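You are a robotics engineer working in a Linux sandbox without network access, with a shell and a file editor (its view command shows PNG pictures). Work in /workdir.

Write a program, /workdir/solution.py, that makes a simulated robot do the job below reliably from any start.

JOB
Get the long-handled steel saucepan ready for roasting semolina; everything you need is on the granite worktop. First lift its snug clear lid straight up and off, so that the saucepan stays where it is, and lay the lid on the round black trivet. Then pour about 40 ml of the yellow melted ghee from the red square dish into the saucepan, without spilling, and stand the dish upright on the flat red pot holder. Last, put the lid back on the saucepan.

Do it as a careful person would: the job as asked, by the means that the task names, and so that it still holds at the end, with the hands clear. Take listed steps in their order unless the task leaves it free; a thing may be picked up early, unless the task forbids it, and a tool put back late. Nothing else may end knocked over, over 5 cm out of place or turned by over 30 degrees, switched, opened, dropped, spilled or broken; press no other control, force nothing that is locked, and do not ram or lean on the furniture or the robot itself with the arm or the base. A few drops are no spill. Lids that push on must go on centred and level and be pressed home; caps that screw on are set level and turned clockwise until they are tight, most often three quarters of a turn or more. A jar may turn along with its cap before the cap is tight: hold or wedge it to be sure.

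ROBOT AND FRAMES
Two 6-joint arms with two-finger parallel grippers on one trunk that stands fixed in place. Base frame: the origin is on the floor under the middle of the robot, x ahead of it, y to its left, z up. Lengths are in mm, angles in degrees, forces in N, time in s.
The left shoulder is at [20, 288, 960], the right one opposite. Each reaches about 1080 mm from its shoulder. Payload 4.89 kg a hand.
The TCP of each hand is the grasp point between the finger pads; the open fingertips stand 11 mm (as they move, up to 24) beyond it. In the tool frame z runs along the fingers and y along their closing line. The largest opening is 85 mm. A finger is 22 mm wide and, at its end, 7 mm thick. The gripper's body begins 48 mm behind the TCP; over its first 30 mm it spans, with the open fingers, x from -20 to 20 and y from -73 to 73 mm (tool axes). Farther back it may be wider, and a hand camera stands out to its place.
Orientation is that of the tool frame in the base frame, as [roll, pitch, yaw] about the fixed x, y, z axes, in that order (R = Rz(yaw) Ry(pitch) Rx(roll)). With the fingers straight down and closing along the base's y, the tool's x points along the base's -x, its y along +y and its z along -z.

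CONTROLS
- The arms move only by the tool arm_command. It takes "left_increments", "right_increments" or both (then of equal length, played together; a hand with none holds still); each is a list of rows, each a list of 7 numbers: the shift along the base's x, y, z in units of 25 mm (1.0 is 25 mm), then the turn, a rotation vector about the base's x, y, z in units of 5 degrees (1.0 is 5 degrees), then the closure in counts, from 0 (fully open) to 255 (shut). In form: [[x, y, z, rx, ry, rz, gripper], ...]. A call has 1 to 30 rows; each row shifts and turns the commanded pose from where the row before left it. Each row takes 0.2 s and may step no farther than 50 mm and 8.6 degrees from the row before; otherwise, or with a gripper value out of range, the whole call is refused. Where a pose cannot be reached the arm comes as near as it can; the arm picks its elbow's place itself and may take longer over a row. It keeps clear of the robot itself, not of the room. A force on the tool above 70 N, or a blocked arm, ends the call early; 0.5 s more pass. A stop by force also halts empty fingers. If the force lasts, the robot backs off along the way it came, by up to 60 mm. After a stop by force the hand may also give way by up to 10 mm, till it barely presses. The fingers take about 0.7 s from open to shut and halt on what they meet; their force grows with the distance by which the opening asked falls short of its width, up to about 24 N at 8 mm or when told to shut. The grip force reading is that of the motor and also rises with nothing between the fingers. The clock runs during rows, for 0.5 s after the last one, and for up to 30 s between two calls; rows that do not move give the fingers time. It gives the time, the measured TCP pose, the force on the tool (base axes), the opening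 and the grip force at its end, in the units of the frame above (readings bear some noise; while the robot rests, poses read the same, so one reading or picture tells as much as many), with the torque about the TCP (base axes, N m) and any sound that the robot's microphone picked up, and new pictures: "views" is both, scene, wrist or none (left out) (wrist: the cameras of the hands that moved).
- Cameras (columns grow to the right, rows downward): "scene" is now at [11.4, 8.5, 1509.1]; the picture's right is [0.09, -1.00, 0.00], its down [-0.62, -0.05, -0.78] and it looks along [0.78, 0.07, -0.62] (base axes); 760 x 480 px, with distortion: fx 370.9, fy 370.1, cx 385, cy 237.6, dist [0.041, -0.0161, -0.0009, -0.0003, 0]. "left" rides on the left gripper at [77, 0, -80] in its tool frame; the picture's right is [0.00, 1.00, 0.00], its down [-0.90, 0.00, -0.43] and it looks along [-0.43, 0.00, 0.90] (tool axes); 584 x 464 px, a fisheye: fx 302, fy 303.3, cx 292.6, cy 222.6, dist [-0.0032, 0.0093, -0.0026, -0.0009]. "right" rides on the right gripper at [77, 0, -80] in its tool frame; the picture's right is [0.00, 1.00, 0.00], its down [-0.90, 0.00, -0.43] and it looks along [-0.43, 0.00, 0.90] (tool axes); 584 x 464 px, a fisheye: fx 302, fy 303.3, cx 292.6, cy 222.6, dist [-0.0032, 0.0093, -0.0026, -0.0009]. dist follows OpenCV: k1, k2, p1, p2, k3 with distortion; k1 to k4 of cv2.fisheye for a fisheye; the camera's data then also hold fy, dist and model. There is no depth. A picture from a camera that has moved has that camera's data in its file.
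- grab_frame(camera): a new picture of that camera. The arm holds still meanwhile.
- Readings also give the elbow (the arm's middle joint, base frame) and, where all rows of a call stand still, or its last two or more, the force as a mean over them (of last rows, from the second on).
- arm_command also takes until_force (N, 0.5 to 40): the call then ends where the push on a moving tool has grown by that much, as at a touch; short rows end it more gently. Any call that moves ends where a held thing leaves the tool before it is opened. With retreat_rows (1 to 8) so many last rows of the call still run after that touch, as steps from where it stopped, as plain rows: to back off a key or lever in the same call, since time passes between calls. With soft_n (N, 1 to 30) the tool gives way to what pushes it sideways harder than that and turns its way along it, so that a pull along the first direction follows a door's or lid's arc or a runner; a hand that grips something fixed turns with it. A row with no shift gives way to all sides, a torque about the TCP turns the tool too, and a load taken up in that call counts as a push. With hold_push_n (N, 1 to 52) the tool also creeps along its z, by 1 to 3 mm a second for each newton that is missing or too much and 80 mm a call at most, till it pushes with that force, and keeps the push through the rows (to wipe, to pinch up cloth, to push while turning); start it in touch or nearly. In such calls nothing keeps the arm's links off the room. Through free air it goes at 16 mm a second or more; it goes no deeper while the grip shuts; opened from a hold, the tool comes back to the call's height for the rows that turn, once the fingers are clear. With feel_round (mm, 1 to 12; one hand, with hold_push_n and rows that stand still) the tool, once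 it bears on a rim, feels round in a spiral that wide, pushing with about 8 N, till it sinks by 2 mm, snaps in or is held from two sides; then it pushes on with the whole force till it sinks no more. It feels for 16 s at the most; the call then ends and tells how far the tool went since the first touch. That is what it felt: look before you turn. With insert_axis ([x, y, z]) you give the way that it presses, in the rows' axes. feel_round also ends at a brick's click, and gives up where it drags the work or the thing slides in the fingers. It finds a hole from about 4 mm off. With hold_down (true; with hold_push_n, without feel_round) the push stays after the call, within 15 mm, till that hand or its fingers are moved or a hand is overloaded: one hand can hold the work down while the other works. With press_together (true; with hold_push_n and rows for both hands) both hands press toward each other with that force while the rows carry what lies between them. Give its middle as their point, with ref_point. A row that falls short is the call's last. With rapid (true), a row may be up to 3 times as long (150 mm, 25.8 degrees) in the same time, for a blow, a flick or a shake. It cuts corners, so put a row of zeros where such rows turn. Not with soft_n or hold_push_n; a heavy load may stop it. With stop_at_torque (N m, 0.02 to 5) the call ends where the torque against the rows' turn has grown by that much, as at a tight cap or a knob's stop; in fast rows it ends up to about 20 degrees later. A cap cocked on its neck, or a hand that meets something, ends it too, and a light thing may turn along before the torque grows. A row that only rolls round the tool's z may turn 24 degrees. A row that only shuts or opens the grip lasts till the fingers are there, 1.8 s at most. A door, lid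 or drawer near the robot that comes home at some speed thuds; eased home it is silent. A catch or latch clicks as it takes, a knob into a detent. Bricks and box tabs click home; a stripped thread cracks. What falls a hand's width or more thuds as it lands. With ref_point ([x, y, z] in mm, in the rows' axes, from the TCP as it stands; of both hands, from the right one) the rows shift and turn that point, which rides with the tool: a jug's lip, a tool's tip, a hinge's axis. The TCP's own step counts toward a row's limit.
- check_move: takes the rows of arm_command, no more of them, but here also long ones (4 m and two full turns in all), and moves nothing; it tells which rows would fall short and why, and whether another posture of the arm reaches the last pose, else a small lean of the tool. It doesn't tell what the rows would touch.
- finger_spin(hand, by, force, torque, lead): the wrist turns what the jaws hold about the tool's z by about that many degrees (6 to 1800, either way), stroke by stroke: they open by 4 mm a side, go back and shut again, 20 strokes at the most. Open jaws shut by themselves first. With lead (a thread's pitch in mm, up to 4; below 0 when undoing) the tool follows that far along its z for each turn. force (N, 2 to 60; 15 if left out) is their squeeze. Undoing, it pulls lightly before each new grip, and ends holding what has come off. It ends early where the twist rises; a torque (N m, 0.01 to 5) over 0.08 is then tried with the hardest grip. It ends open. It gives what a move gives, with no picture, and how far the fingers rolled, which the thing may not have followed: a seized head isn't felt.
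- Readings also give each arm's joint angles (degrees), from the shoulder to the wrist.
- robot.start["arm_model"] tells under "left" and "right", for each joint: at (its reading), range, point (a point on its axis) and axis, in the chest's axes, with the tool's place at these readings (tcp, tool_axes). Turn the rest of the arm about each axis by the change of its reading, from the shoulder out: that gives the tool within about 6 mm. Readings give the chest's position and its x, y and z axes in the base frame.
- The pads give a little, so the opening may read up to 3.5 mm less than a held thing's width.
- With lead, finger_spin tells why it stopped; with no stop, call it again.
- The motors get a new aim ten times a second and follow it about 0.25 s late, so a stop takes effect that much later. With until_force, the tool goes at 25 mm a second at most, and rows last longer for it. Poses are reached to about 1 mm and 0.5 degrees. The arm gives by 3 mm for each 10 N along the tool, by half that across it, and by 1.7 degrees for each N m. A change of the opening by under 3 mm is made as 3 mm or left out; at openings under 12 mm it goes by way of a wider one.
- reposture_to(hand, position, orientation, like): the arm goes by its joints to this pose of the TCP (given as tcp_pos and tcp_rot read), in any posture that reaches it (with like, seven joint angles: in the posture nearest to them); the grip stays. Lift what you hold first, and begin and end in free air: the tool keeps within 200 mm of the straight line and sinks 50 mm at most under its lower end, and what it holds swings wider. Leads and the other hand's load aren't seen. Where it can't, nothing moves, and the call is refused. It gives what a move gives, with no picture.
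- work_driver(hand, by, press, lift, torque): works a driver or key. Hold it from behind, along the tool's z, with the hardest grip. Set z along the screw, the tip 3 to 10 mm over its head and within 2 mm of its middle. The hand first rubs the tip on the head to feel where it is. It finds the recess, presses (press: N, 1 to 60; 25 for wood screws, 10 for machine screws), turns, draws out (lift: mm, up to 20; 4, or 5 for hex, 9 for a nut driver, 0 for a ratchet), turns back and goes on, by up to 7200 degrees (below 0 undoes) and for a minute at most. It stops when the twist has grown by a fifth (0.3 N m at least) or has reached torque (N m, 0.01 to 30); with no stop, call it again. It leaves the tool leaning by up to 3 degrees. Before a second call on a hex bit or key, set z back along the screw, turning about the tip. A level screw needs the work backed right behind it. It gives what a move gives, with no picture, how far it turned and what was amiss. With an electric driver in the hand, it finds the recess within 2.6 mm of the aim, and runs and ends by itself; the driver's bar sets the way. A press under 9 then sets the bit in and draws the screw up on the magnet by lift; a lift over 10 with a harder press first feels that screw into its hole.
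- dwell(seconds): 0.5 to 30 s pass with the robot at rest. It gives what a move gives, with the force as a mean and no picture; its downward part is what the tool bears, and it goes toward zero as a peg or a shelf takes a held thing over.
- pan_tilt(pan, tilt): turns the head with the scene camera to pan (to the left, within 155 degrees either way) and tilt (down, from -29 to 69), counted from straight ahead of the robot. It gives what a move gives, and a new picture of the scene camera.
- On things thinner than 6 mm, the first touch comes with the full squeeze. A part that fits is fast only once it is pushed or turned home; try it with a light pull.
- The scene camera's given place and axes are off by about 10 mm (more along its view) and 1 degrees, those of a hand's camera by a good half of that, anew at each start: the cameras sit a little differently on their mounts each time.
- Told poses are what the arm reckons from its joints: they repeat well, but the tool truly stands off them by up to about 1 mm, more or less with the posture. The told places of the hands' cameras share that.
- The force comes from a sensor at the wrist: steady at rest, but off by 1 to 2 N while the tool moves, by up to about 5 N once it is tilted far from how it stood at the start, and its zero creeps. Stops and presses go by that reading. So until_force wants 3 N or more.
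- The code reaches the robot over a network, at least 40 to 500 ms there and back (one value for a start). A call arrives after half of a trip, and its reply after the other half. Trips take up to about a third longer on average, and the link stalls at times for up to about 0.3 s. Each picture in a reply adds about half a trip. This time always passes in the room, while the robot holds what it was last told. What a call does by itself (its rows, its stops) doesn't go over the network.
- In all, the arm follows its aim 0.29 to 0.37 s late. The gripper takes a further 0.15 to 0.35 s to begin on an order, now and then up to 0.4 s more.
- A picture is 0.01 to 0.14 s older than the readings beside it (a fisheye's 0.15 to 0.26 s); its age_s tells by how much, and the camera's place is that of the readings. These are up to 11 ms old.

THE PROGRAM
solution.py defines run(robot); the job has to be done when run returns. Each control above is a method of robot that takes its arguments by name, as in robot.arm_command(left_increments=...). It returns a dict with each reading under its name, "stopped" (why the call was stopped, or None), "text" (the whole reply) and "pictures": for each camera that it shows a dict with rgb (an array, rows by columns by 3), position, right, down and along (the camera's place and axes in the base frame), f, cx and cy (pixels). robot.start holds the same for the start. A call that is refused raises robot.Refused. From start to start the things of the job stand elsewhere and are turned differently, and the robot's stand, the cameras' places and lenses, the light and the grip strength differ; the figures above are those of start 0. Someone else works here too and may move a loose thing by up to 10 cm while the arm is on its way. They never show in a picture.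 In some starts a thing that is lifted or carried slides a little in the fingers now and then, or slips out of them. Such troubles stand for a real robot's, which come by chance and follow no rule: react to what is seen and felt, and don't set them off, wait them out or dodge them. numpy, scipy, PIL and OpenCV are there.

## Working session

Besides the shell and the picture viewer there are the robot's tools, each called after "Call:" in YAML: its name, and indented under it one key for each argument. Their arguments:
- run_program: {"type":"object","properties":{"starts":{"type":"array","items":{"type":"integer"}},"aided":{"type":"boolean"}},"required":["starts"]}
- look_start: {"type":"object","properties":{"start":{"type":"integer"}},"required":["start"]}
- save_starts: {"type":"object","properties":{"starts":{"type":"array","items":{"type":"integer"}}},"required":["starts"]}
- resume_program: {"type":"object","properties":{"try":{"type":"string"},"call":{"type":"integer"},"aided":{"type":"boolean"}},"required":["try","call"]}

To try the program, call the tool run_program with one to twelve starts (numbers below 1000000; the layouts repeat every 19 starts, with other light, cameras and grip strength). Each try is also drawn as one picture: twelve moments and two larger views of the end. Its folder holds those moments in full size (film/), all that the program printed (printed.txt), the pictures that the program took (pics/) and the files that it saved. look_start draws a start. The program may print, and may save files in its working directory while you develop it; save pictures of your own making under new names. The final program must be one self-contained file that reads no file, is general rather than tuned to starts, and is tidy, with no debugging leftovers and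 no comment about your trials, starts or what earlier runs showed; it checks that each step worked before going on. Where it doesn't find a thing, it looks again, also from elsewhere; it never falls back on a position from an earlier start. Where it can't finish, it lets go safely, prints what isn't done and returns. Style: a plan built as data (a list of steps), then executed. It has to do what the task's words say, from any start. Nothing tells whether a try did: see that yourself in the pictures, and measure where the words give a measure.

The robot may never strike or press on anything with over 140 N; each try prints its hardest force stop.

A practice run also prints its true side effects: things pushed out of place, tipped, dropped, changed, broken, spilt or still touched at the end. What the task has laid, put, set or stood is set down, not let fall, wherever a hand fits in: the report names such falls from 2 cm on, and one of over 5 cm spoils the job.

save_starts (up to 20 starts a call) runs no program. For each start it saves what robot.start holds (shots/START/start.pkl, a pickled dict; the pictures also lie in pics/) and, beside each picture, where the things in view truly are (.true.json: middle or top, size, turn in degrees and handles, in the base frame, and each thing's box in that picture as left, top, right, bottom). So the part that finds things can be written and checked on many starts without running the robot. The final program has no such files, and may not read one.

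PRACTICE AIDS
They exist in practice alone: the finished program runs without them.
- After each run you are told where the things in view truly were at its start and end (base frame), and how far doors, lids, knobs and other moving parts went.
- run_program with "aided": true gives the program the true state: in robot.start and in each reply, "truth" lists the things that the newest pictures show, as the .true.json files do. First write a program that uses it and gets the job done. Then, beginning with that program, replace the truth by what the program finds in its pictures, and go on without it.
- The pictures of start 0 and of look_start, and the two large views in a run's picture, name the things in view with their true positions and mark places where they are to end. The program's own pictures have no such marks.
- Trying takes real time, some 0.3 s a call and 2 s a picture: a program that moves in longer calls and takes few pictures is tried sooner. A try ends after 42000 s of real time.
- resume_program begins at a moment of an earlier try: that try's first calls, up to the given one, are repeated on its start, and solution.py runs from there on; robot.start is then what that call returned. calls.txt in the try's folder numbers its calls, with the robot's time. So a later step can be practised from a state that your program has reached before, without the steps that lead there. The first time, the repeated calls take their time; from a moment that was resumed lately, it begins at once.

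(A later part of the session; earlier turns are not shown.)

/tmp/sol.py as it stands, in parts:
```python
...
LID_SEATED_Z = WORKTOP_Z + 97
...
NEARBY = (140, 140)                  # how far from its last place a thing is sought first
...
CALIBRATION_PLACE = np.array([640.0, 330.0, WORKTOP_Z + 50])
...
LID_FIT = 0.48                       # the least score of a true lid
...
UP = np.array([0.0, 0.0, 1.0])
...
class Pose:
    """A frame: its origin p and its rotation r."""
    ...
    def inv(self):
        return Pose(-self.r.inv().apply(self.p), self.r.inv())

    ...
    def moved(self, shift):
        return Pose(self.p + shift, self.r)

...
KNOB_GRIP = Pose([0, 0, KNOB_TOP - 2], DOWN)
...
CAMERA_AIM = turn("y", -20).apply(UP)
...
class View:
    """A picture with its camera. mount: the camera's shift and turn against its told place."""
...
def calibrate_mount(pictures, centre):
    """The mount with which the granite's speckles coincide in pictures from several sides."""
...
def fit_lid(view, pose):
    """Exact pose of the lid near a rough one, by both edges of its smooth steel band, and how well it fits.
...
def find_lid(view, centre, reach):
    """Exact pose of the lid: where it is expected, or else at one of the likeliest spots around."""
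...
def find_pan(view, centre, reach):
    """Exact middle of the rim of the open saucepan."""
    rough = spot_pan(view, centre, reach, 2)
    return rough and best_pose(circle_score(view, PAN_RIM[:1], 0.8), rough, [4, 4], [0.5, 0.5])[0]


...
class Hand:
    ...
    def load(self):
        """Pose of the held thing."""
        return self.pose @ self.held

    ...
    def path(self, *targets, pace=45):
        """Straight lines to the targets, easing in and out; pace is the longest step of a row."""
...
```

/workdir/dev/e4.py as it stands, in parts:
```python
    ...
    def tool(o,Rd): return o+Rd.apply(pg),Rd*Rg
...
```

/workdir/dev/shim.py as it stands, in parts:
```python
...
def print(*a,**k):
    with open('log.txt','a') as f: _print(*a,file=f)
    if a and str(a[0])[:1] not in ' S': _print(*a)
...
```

View /workdir/runs/019_start1019/film.png

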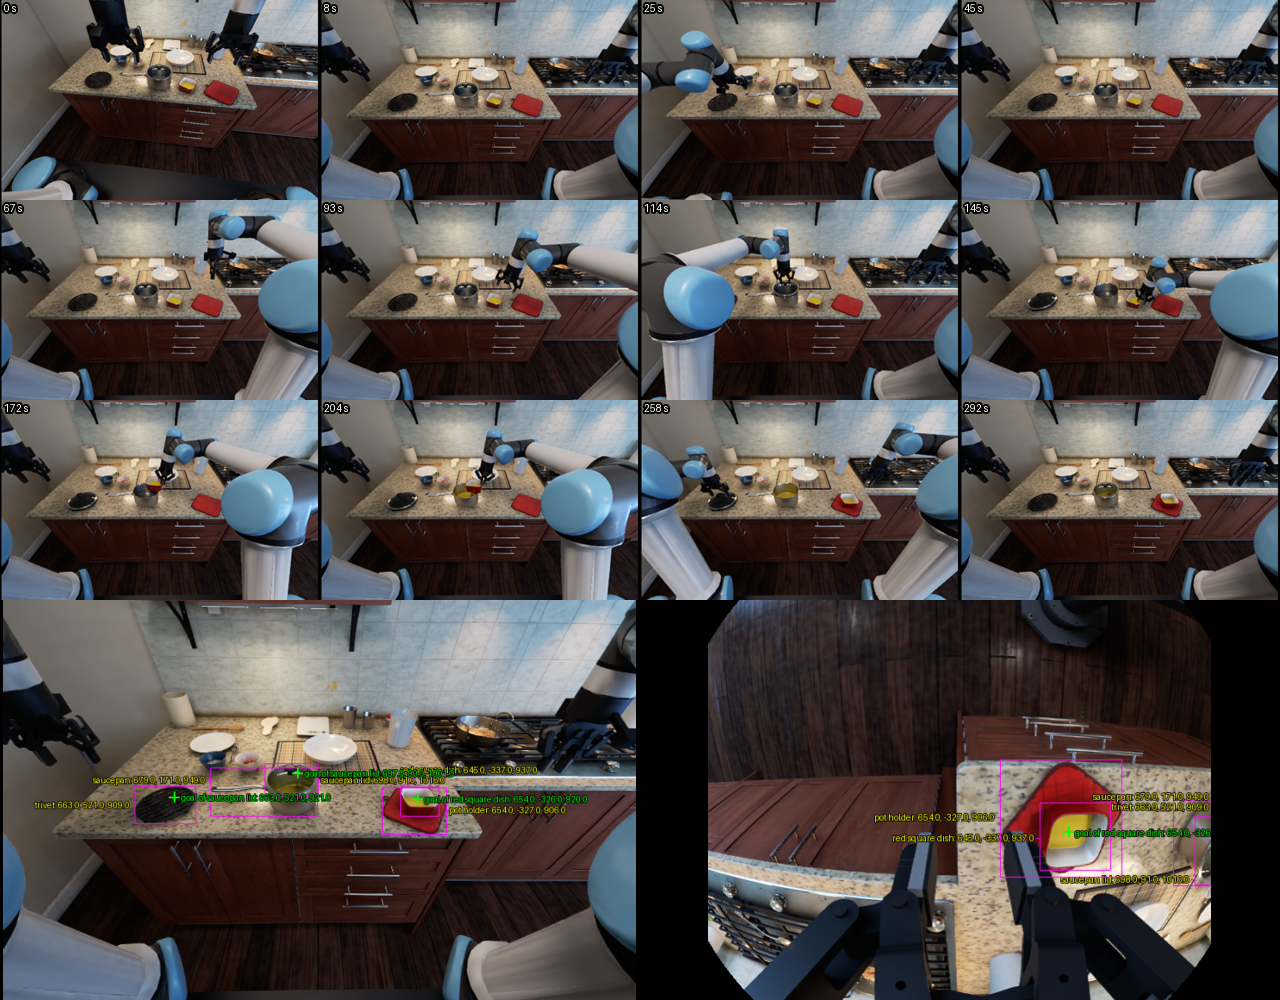

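```bash
cd /workdir && cat > dev/seat.py <<'EOF'
import sys,glob,json; sys.path[:0]=['/tmp','/workdir/dev']
from sol import *
from PIL import Image
from multiprocessing import Pool
def pic(f):
    p=json.load(open(f)); p['rgb']=np.array(Image.open(f[:-5]+'.png').convert('RGB')); return p
CAM=Pose([77,0,-80],Rotation.from_matrix(np.column_stack([[0,1,0],[-0.902,0,-0.431],[-0.431,0,0.902]])))
def one(d):
    fs=sorted(glob.glob(d+'/pics/*_left.json')); P=[pic(f) for f in fs[1:]]
    try: mount=calibrate_mount(P[:4],CALIBRATION_PLACE); P=P[4:]
    except Fault: P=P[4:]; mount=calibrate_mount(P[:4],CALIBRATION_PLACE); P=P[4:]
    if d.endswith('1019'): 
        P=[p for p in P if (View(p).camera@CAM.inv()).tilt>170 or True]
    out=[]
    first=None
    for p in P[:8]:
        view=View(p,mount); tool=View(p).camera@CAM.inv()
        if tool.tilt<177 or abs(tool.p[2]-(LID_SEATED_Z+45+95))>25: continue
        first=find_lid(view,[tool.p[0],tool.p[1],LID_SEATED_Z],NEARBY)
        if first: break
    p=P[-1]; view=View(p,mount); tool=View(p).camera@CAM.inv()
    last=find_lid(view,np.array([tool.p[0],tool.p[1],LID_SEATED_Z]),NEARBY)
    f=lambda l: 'none' if l is None else f'{l.p.round(1)} tilt {l.tilt:.1f}'
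    return f'{d[-4:]} start {f(first)} end {f(last)}'
if __name__=='__main__':
    with Pool(4) as pool:
        for r in pool.map(one,sorted(glob.glob(f'/workdir/runs/{sys.argv[1]}_*'))): print(r)
EOF
python dev/seat.py 019; cat runs/019_start1021/printed.txt; ls runs/019_start1021/pics | grep left.png
```

```text
1012 start [589.7  49.4 997.5] tilt 0.5 end [590.2  48.4 997.8] tilt 0.1
1013 start [575.4 189.2 998.2] tilt 0.1 end [574.8 189.5 998.1] tilt 0.3
1014 start [599.5 100.5 998.2] tilt 0.4 end [599.1 100.9 998.4] tilt 0.2
1015 start [650.  100.  996.3] tilt 0.2 end [650.   99.9 997. ] tilt 0.3
1016 start [649.9  49.2 997.6] tilt 0.4 end [649.9  50.  997.8] tilt 0.4
1017 start [588.4   3.1 998.2] tilt 0.3 end [588.8   2.8 998.3] tilt 0.2
1018 start [649.6  98.7 997.5] tilt 0.5 end [649.4  98.6 997.1] tilt 0.1
1019 start [698.3  90.4 995.1] tilt 0.2 end [699.1  91.2 995.9] tilt 0.3
1020 start [599.7 100.  996.3] tilt 0.3 end [599.1 100.4 996.2] tilt 0.1
1021 start [561.9 181.5 996.8] tilt 0.6 end [560.1 181.7 997.7] tilt 0.9
1022 start [701.9  49.5 991.7] tilt 2.3 end [701.1  49.2 990.7] tilt 0.1
1023 start [664.5  10.3 994.7] tilt 0.3 end [664.3  10.  994.7] tilt 0.1
Done, with 37 ml of ghee poured.
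000_left.png
008_left.png
009_left.png
011_left.png
012_left.png
023_left.png
029_left.png
031_left.png
040_left.png
041_left.png
043_left.png
044_left.png
050_left.png
065_left.png
094_left.png
096_left.png
104_left.png
105_left.png
106_left.png
108_left.png
113_left.png
```

```bash
cd /workdir && cat > dev/seat2.py <<'EOF'
import sys,glob,json; sys.path[:0]=['/tmp','/workdir/dev']
from sol import *
from PIL import Image
from multiprocessing import Pool
def pic(f):
    p=json.load(open(f)); p['rgb']=np.array(Image.open(f[:-5]+'.png').convert('RGB')); return p
CAM=Pose([77,0,-80],Rotation.from_matrix(np.column_stack([[0,1,0],[-0.902,0,-0.431],[-0.431,0,0.902]])))
def one(d):
    fs=sorted(glob.glob(d+'/pics/*_left.json')); P=[pic(f) for f in fs[1:]]
    try: mount=calibrate_mount(P[:4],CALIBRATION_PLACE); P=P[4:]
    except Fault: P=P[4:]; mount=calibrate_mount(P[:4],CALIBRATION_PLACE); P=P[4:]
    if d.endswith('1019') and len(P)>0:
        while (View(P[0]).camera@CAM.inv()).tilt<177 or abs((View(P[0]).camera@CAM.inv()).p[2]-1137)>25: P=P[1:]
    T=lambda p: View(p).camera@CAM.inv()
    f=lambda l: 'none' if l is None else f'{l.p.round(1)} t{l.tilt:.1f}'
    def lid(p,z=LID_SEATED_Z):
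        t=T(p); return find_lid(View(p,mount),np.array([t.p[0],t.p[1],z]),NEARBY)
    g=lid(P[0]); mount[2]+=np.clip(g.p[2]-LID_SEATED_Z,-8,8)/CAMERA_AIM[2]
    a,b=lid(P[1]),lid(P[2])
    pans=[find_pan(View(p,mount),b.p,(30,30)) for p in P[-4:-2]]
    t=T(P[-2]); h,fit=fit_lid(View(P[-2],mount),t@KNOB_GRIP.inv())
    e=lid(P[-1])
    r=lambda l: 'none' if l is None else f'{(l.p-b.p).round(1)} t{l.tilt:.1f}'
    return f'{d[-4:]} ref {f(b)} far {r(a)} pans {r(pans[0])} {r(pans[1])} inhand {r(h)} end {r(e)}'
if __name__=='__main__':
    with Pool(4) as pool:
        for r in pool.map(one,sorted(glob.glob(f'/workdir/runs/{sys.argv[1]}_*'))): print(r)
EOF
python dev/seat2.py 019; python - <<'EOF'
from PIL import Image
d='/workdir/runs/019_start1021/pics/'
fs=['031_left','106_left','108_left','113_left']
W=Image.new('RGB',(584*2,464*2))
for i,f in enumerate(fs):
    W.paste(Image.open(d+f+'.png').convert('RGB'),((i%2)*584,(i//2)*464))
W.resize((584*3,464*3)).save('/tmp/m1021.png')
EOF
```

```text
1012 ref [590.5  49.6 997.8] t0.1 far [-0.7 -0.2 -1.3] t0.4 pans [ 0.4 -0.1 -2.8] t0.0 [-0.2 -0.1 -2.8] t0.0 inhand [ 0.3 -0.9 17.9] t0.8 end [-0.  -1.2 -0.6] t0.0
1013 ref [576.1 189.3 997.4] t0.1 far [-0.  -0.2 -0.4] t0.4 pans [ 0.1  0.1 -2.4] t0.0 [-0.3  0.4 -2.4] t0.0 inhand [-0.2  1.1 18.5] t0.7 end [-0.7  0.2 -0.2] t0.4
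1014 ref [599.8 100.5 997.6] t0.3 far [ 0.4 -0.4 -0.6] t0.8 pans [ 0.4  0.3 -2.6] t0.0 [ 0.1 -0.  -2.6] t0.0 inhand [ 0.6  0.3 18.3] t0.5 end [-0.3  0.4 -0.4] t0.2
1015 ref [649.8 100.2 997.7] t0.2 far [ 0.1 -0.5 -0.5] t0.3 pans [ 0.3 -0.8 -2.7] t0.0 [-0.3 -0.2 -2.7] t0.0 inhand [-0.8 -1.7 17.5] t1.1 end [-0.1 -0.6 -0.4] t0.2
1016 ref [649.7  49.4 997.3] t0.2 far [ 0.1 -0.  -0.7] t0.1 pans [ 0.6  0.1 -2.3] t0.0 [ 0.2  0.1 -2.3] t0.0 inhand [ 0.5  0.1 18.8] t0.6 end [ 0.4  0.7 -0.1] t0.3
1017 ref [589.    2.9 998. ] t0.2 far [-0.   0.1 -1.1] t0.3 pans [ 0.1  0.6 -3. ] t0.0 [-0.2  0.8 -3. ] t0.0 inhand [-0.3  1.6 17.7] t0.3 end [ 0.2 -0.2 -0.9] t0.3
1018 ref [649.5  98.8 997.5] t0.1 far [ 0.2 -0.1 -1.2] t0.2 pans [ 0.4  0.4 -2.5] t0.0 [ 0.4  0.2 -2.5] t0.0 inhand [ 0.9 -0.6 18.3] t0.1 end [ 0.2 -0.2 -0.6] t0.3
1019 ref [697.5  90.5 997. ] t0.2 far [-0.4 -0.5 -0.2] t0.3 pans [-0. -0. -2.] t0.0 [ 0.4  0.1 -2. ] t0.0 inhand [ 0.5 -4.1 15.6] t2.8 end [0.7 0.7 0.8] t0.3
1020 ref [599.4 100.2 997.2] t0.3 far [-0.  -0.4 -0.3] t0.4 pans [ 0.2  0.2 -2.2] t0.0 [-0.4  0.1 -2.2] t0.0 inhand [-0.2 -0.9 16.3] t0.5 end [-0.6  0.3 -0.1] t0.2
1021 ref [562.1 181.8 997.4] t0.5 far [ 0.2  0.1 -0.2] t0.3 pans [-1.3  0.1 -2.4] t0.0 [-1.8  0.3 -2.4] t0.0 inhand [-1.2  1.  19.3] t0.4 end [-2.1 -0.   0.5] t0.8
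1022 ref [698.4  49.6 996.5] t0.3 far [ 0.3 -0.  -0.4] t0.4 pans [ 0.3  0.3 -1.5] t0.0 [ 0.2  0.3 -1.5] t0.0 inhand [ 0.   0.4 19.2] t0.7 end [ 0.3 -0.4 -0.8] t0.1
1023 ref [663.5  10.8 997. ] t0.4 far [-0.1 -0.7  0.1] t1.0 pans [ 0.  -0.2 -2. ] t0.0 [-0.2 -0.6 -2. ] t0.0 inhand [ 0.6 -1.  19.3] t0.3 end [-0.2 -0.8 -0. ] t0.1
```

View /tmp/m1021.png

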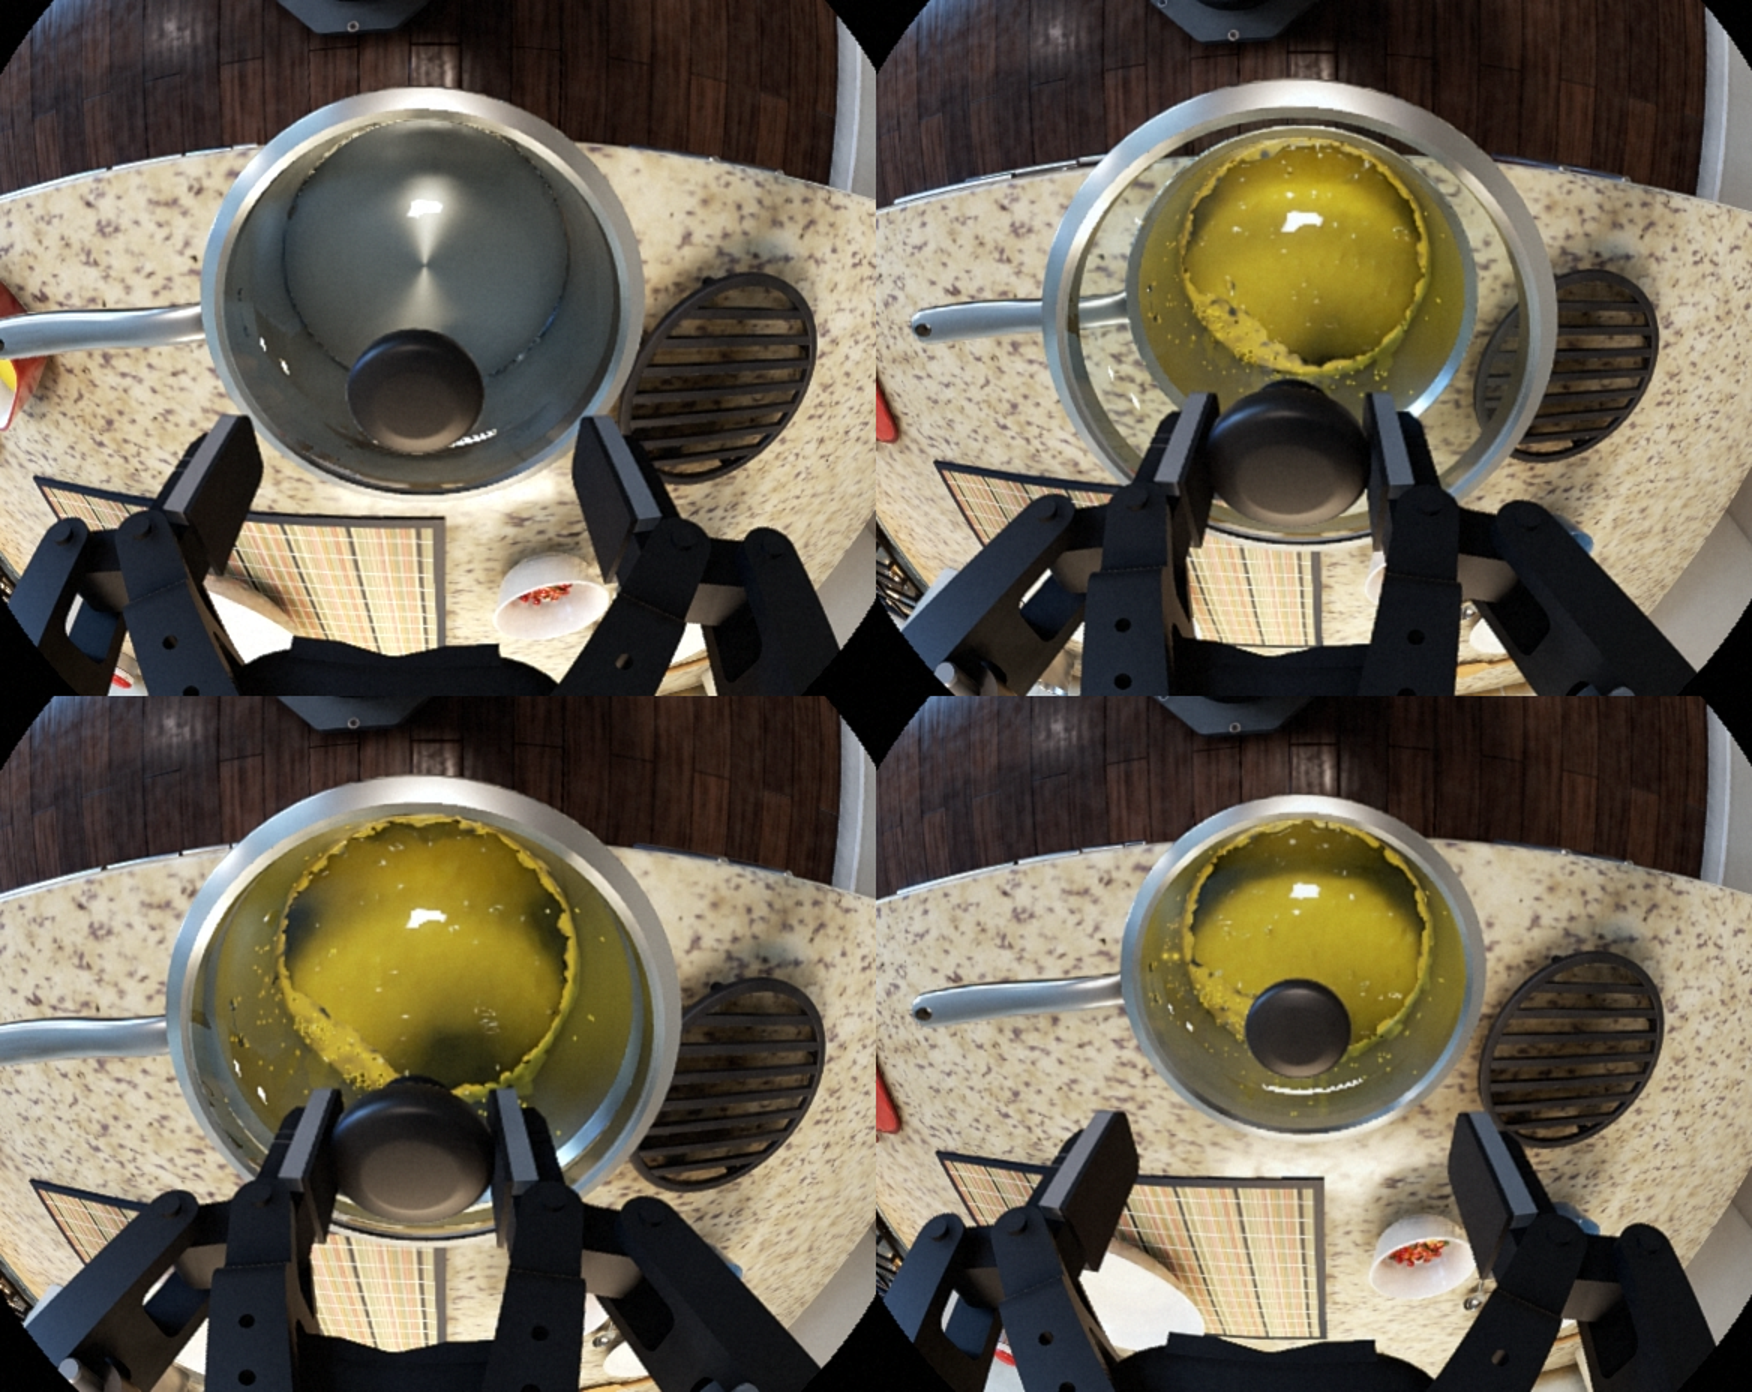

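```bash
cd /workdir && python - <<'EOF'
from PIL import Image, ImageDraw
import glob
ds=sorted(glob.glob('runs/019_*'))
w,h=440,200
W=Image.new('RGB',(w*4,h*6))
for i,d in enumerate(ds):
    fs=sorted(glob.glob(d+'/film/*.png'))
    for k,f in enumerate((fs[8],fs[-1])):
        im=Image.open(f).convert('RGB'); X,Y=im.size
        im=im.crop((int(.05*X),int(.2*Y),int(.98*X),int(.2*Y+.93*X*h/w))).resize((w,h),Image.LANCZOS)
        ImageDraw.Draw(im).text((4,4),d[-4:]+' '+f.split('_')[-1][:-4],fill=(255,255,0))
        W.paste(im,(((i%2)*2+k)*w,(i//2)*h))
W.save('/tmp/ends.png')
EOF
cmp solution.py runs/019_start1023/solution.py && echo same; grep -nE "open\(|import (os|sys|json|pickle)|truth|print\(" solution.py; cut -c1-120 runs/019_start1022/printed.txt
```

```text
same
1123:            print(f"{step.goal}: not yet as it should be")
1125:            print(f"{step.goal}: {fault}")
1134:            print("Not done: " + "; ".join(open_step.goal for open_step in PLAN[number:]))
1136:    print(f"Done, with {job.ghee_at_first - job.ghee_now:.0f} ml of ghee poured.")
put the lid back on the saucepan: the left hand stopped short: stopped in row 6 (left hand): the held thing left the too
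Done, with 39 ml of ghee poured.
```

View /tmp/ends.png

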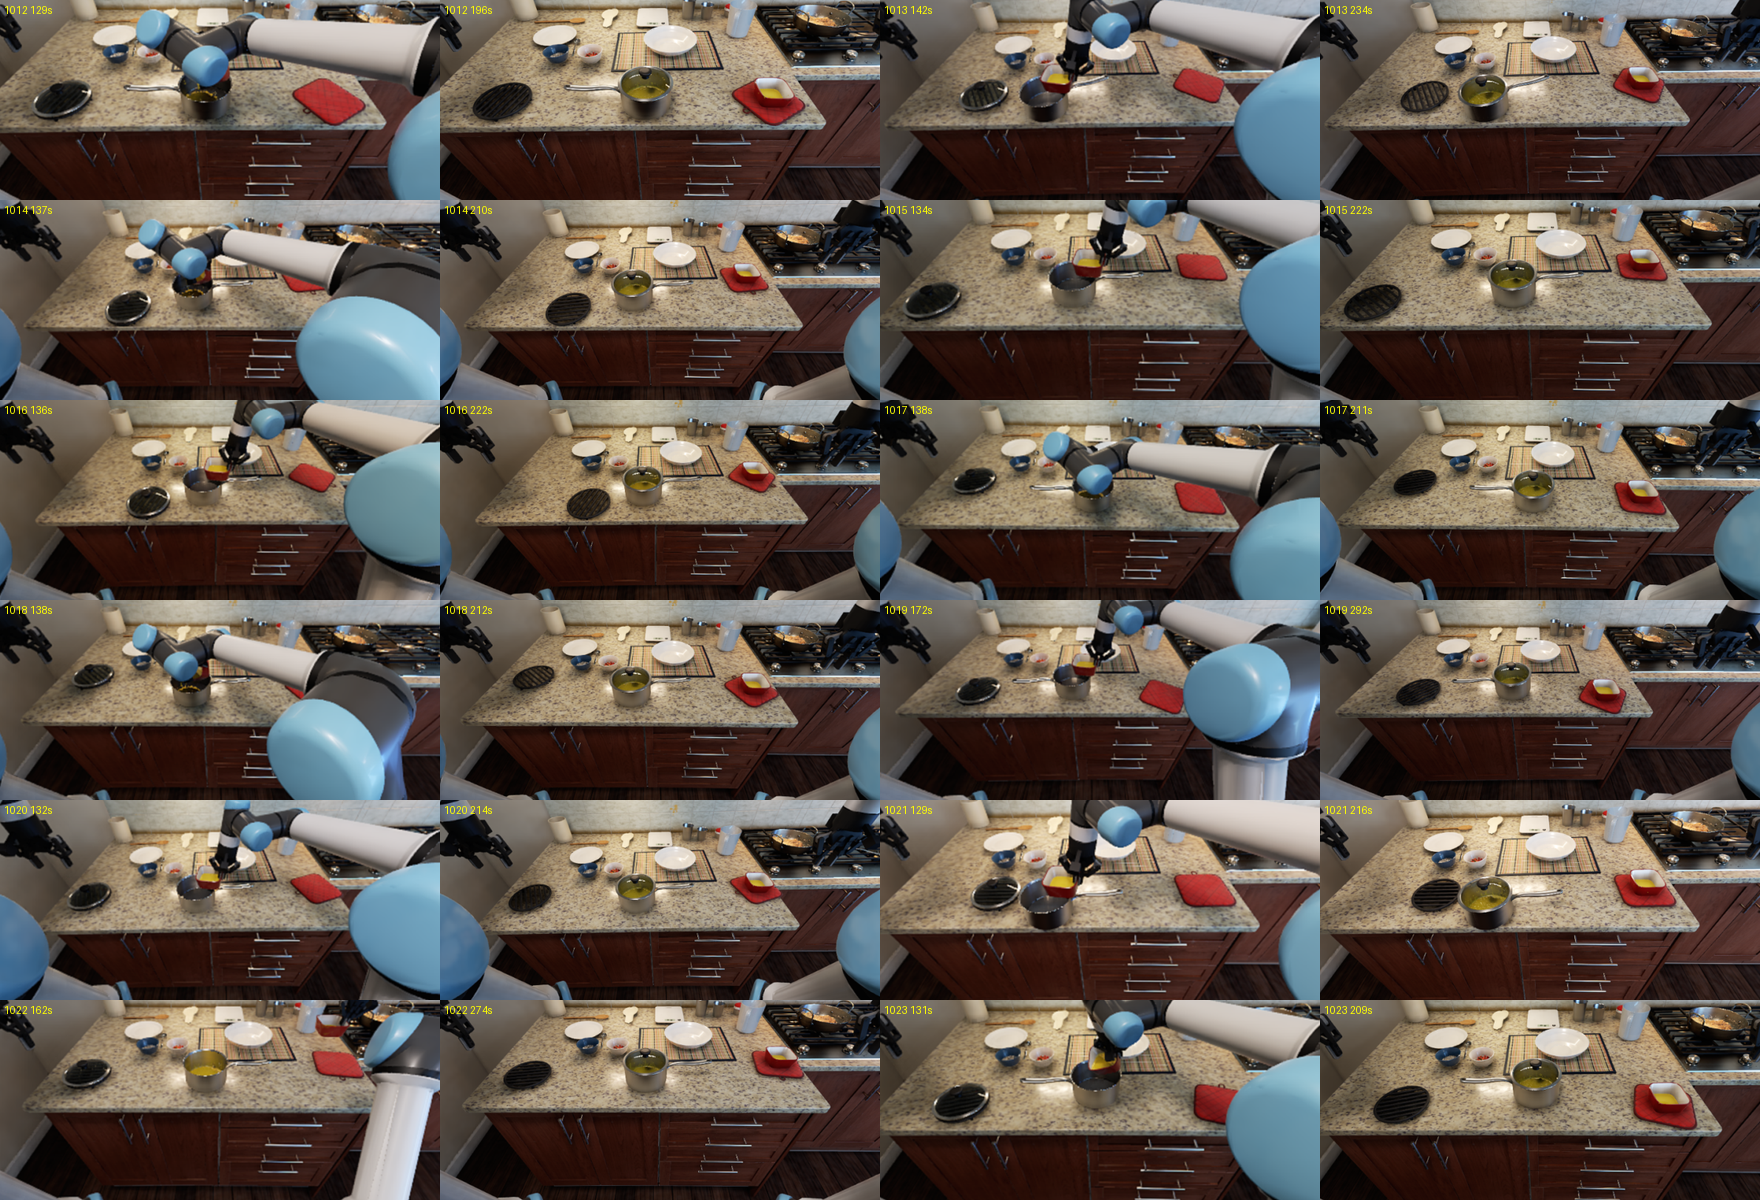

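```bash
cd /workdir && python - <<'EOF'
import sys,glob,json; sys.path[:0]=['/tmp']
from sol import *
from PIL import Image
def pic(f):
    p=json.load(open(f)); p['rgb']=np.array(Image.open(f[:-5]+'.png').convert('RGB')); return p
CAM=Pose([77,0,-80],Rotation.from_matrix(np.column_stack([[0,1,0],[-0.902,0,-0.431],[-0.431,0,0.902]])))
for s in (1022,1019):
    fs=sorted(glob.glob(f'runs/019_start{s}/pics/*_left.json'))[1:]; P=[pic(f) for f in fs]
    try: mount=calibrate_mount(P[:4],CALIBRATION_PLACE)
    except Fault: mount=calibrate_mount(P[4:8],CALIBRATION_PLACE)
    print(s)
    for f,p in list(zip(fs,P))[4:]:
        t=View(p).camera@CAM.inv()
        if t.tilt<165: continue
        l,fit=max((fit_lid(View(p,mount),(t@KNOB_GRIP.inv()).moved(-k*UP)) for k in (0,5)),key=lambda a:a[1])
        print(' ',f[-13:-10],t.p.round(), f'in hand, slide {(KNOB_GRIP@t.inv()@l).p[2]:.1f} tilt {l.tilt:.1f}' if fit>LID_FIT else '-')
EOF
```

```text
1022
  023 [ 727.   45. 1137.] -
  029 [ 702.   49. 1152.] -
  031 [ 698.   49. 1072.] -
  040 [ 698.   50. 1082.] in hand, slide -5.2 tilt 0.4
  041 [ 742.  546. 1093.] in hand, slide -5.0 tilt 0.3
  043 [ 704.  542. 1092.] in hand, slide -4.9 tilt 0.9
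  044 [ 703.  541. 1033.] in hand, slide -5.4 tilt 0.7
  045 [713. 543. 993.] in hand, slide -5.0 tilt 0.8
  052 [ 713.  542. 1050.] -
  092 [ 713.  539. 1089.] -
  093 [ 712.  541. 1003.] -
  101 [ 713.  541. 1082.] -
  105 [ 713.  541. 1157.] -
  106 [ 713.  542. 1088.] -
  107 [ 714.  541. 1003.] -
  116 [ 713.  542. 1083.] in hand, slide -17.2 tilt 0.1
  117 [ 712.  543. 1005.] in hand, slide -20.0 tilt 0.6
  123 [ 714.  542. 1089.] -
  124 [ 713.  542. 1003.] -
  132 [ 714.  542. 1083.] in hand, slide -6.0 tilt 0.8
  133 [ 687.   51. 1161.] in hand, slide -6.6 tilt 0.6
  134 [ 688.   51. 1116.] in hand, slide -6.0 tilt 0.7
  135 [ 698.   50. 1062.] in hand, slide -6.0 tilt 0.7
  141 [ 698.   50. 1117.] -
1019
  023 [ 648.  346. 1143.] -
  024 [ 604.  330. 1180.] -
  026 [ 647.  313. 1143.] -
  038 [ 666.  112. 1137.] -
  039 [ 698.   90. 1137.] -
  046 [ 698.   90. 1157.] -
  048 [ 698.   91. 1072.] -
  057 [ 698.   89. 1083.] in hand, slide -1.9 tilt 1.2
  058 [ 622.  536. 1093.] in hand, slide -2.2 tilt 1.6
  060 [ 653.  523. 1093.] in hand, slide -2.3 tilt 0.5
  061 [ 655.  523. 1033.] in hand, slide -2.1 tilt 1.2
  062 [665. 524. 993.] in hand, slide -2.2 tilt 0.5
  068 [ 665.  522. 1049.] -
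  122 [ 666.  520. 1090.] -
  123 [ 665.  520. 1004.] -
  131 [ 665.  521. 1083.] -
  135 [ 665.  521. 1157.] -
  136 [ 665.  522. 1089.] -
  137 [ 665.  521. 1004.] -
  145 [ 665.  521. 1083.] in hand, slide -2.2 tilt 0.2
  146 [ 688.   89. 1159.] in hand, slide -4.9 tilt 2.9
  148 [ 688.   90. 1115.] in hand, slide -4.6 tilt 2.2
  149 [ 699.   88. 1061.] in hand, slide -4.8 tilt 2.8
  154 [ 698.   90. 1117.] -
```

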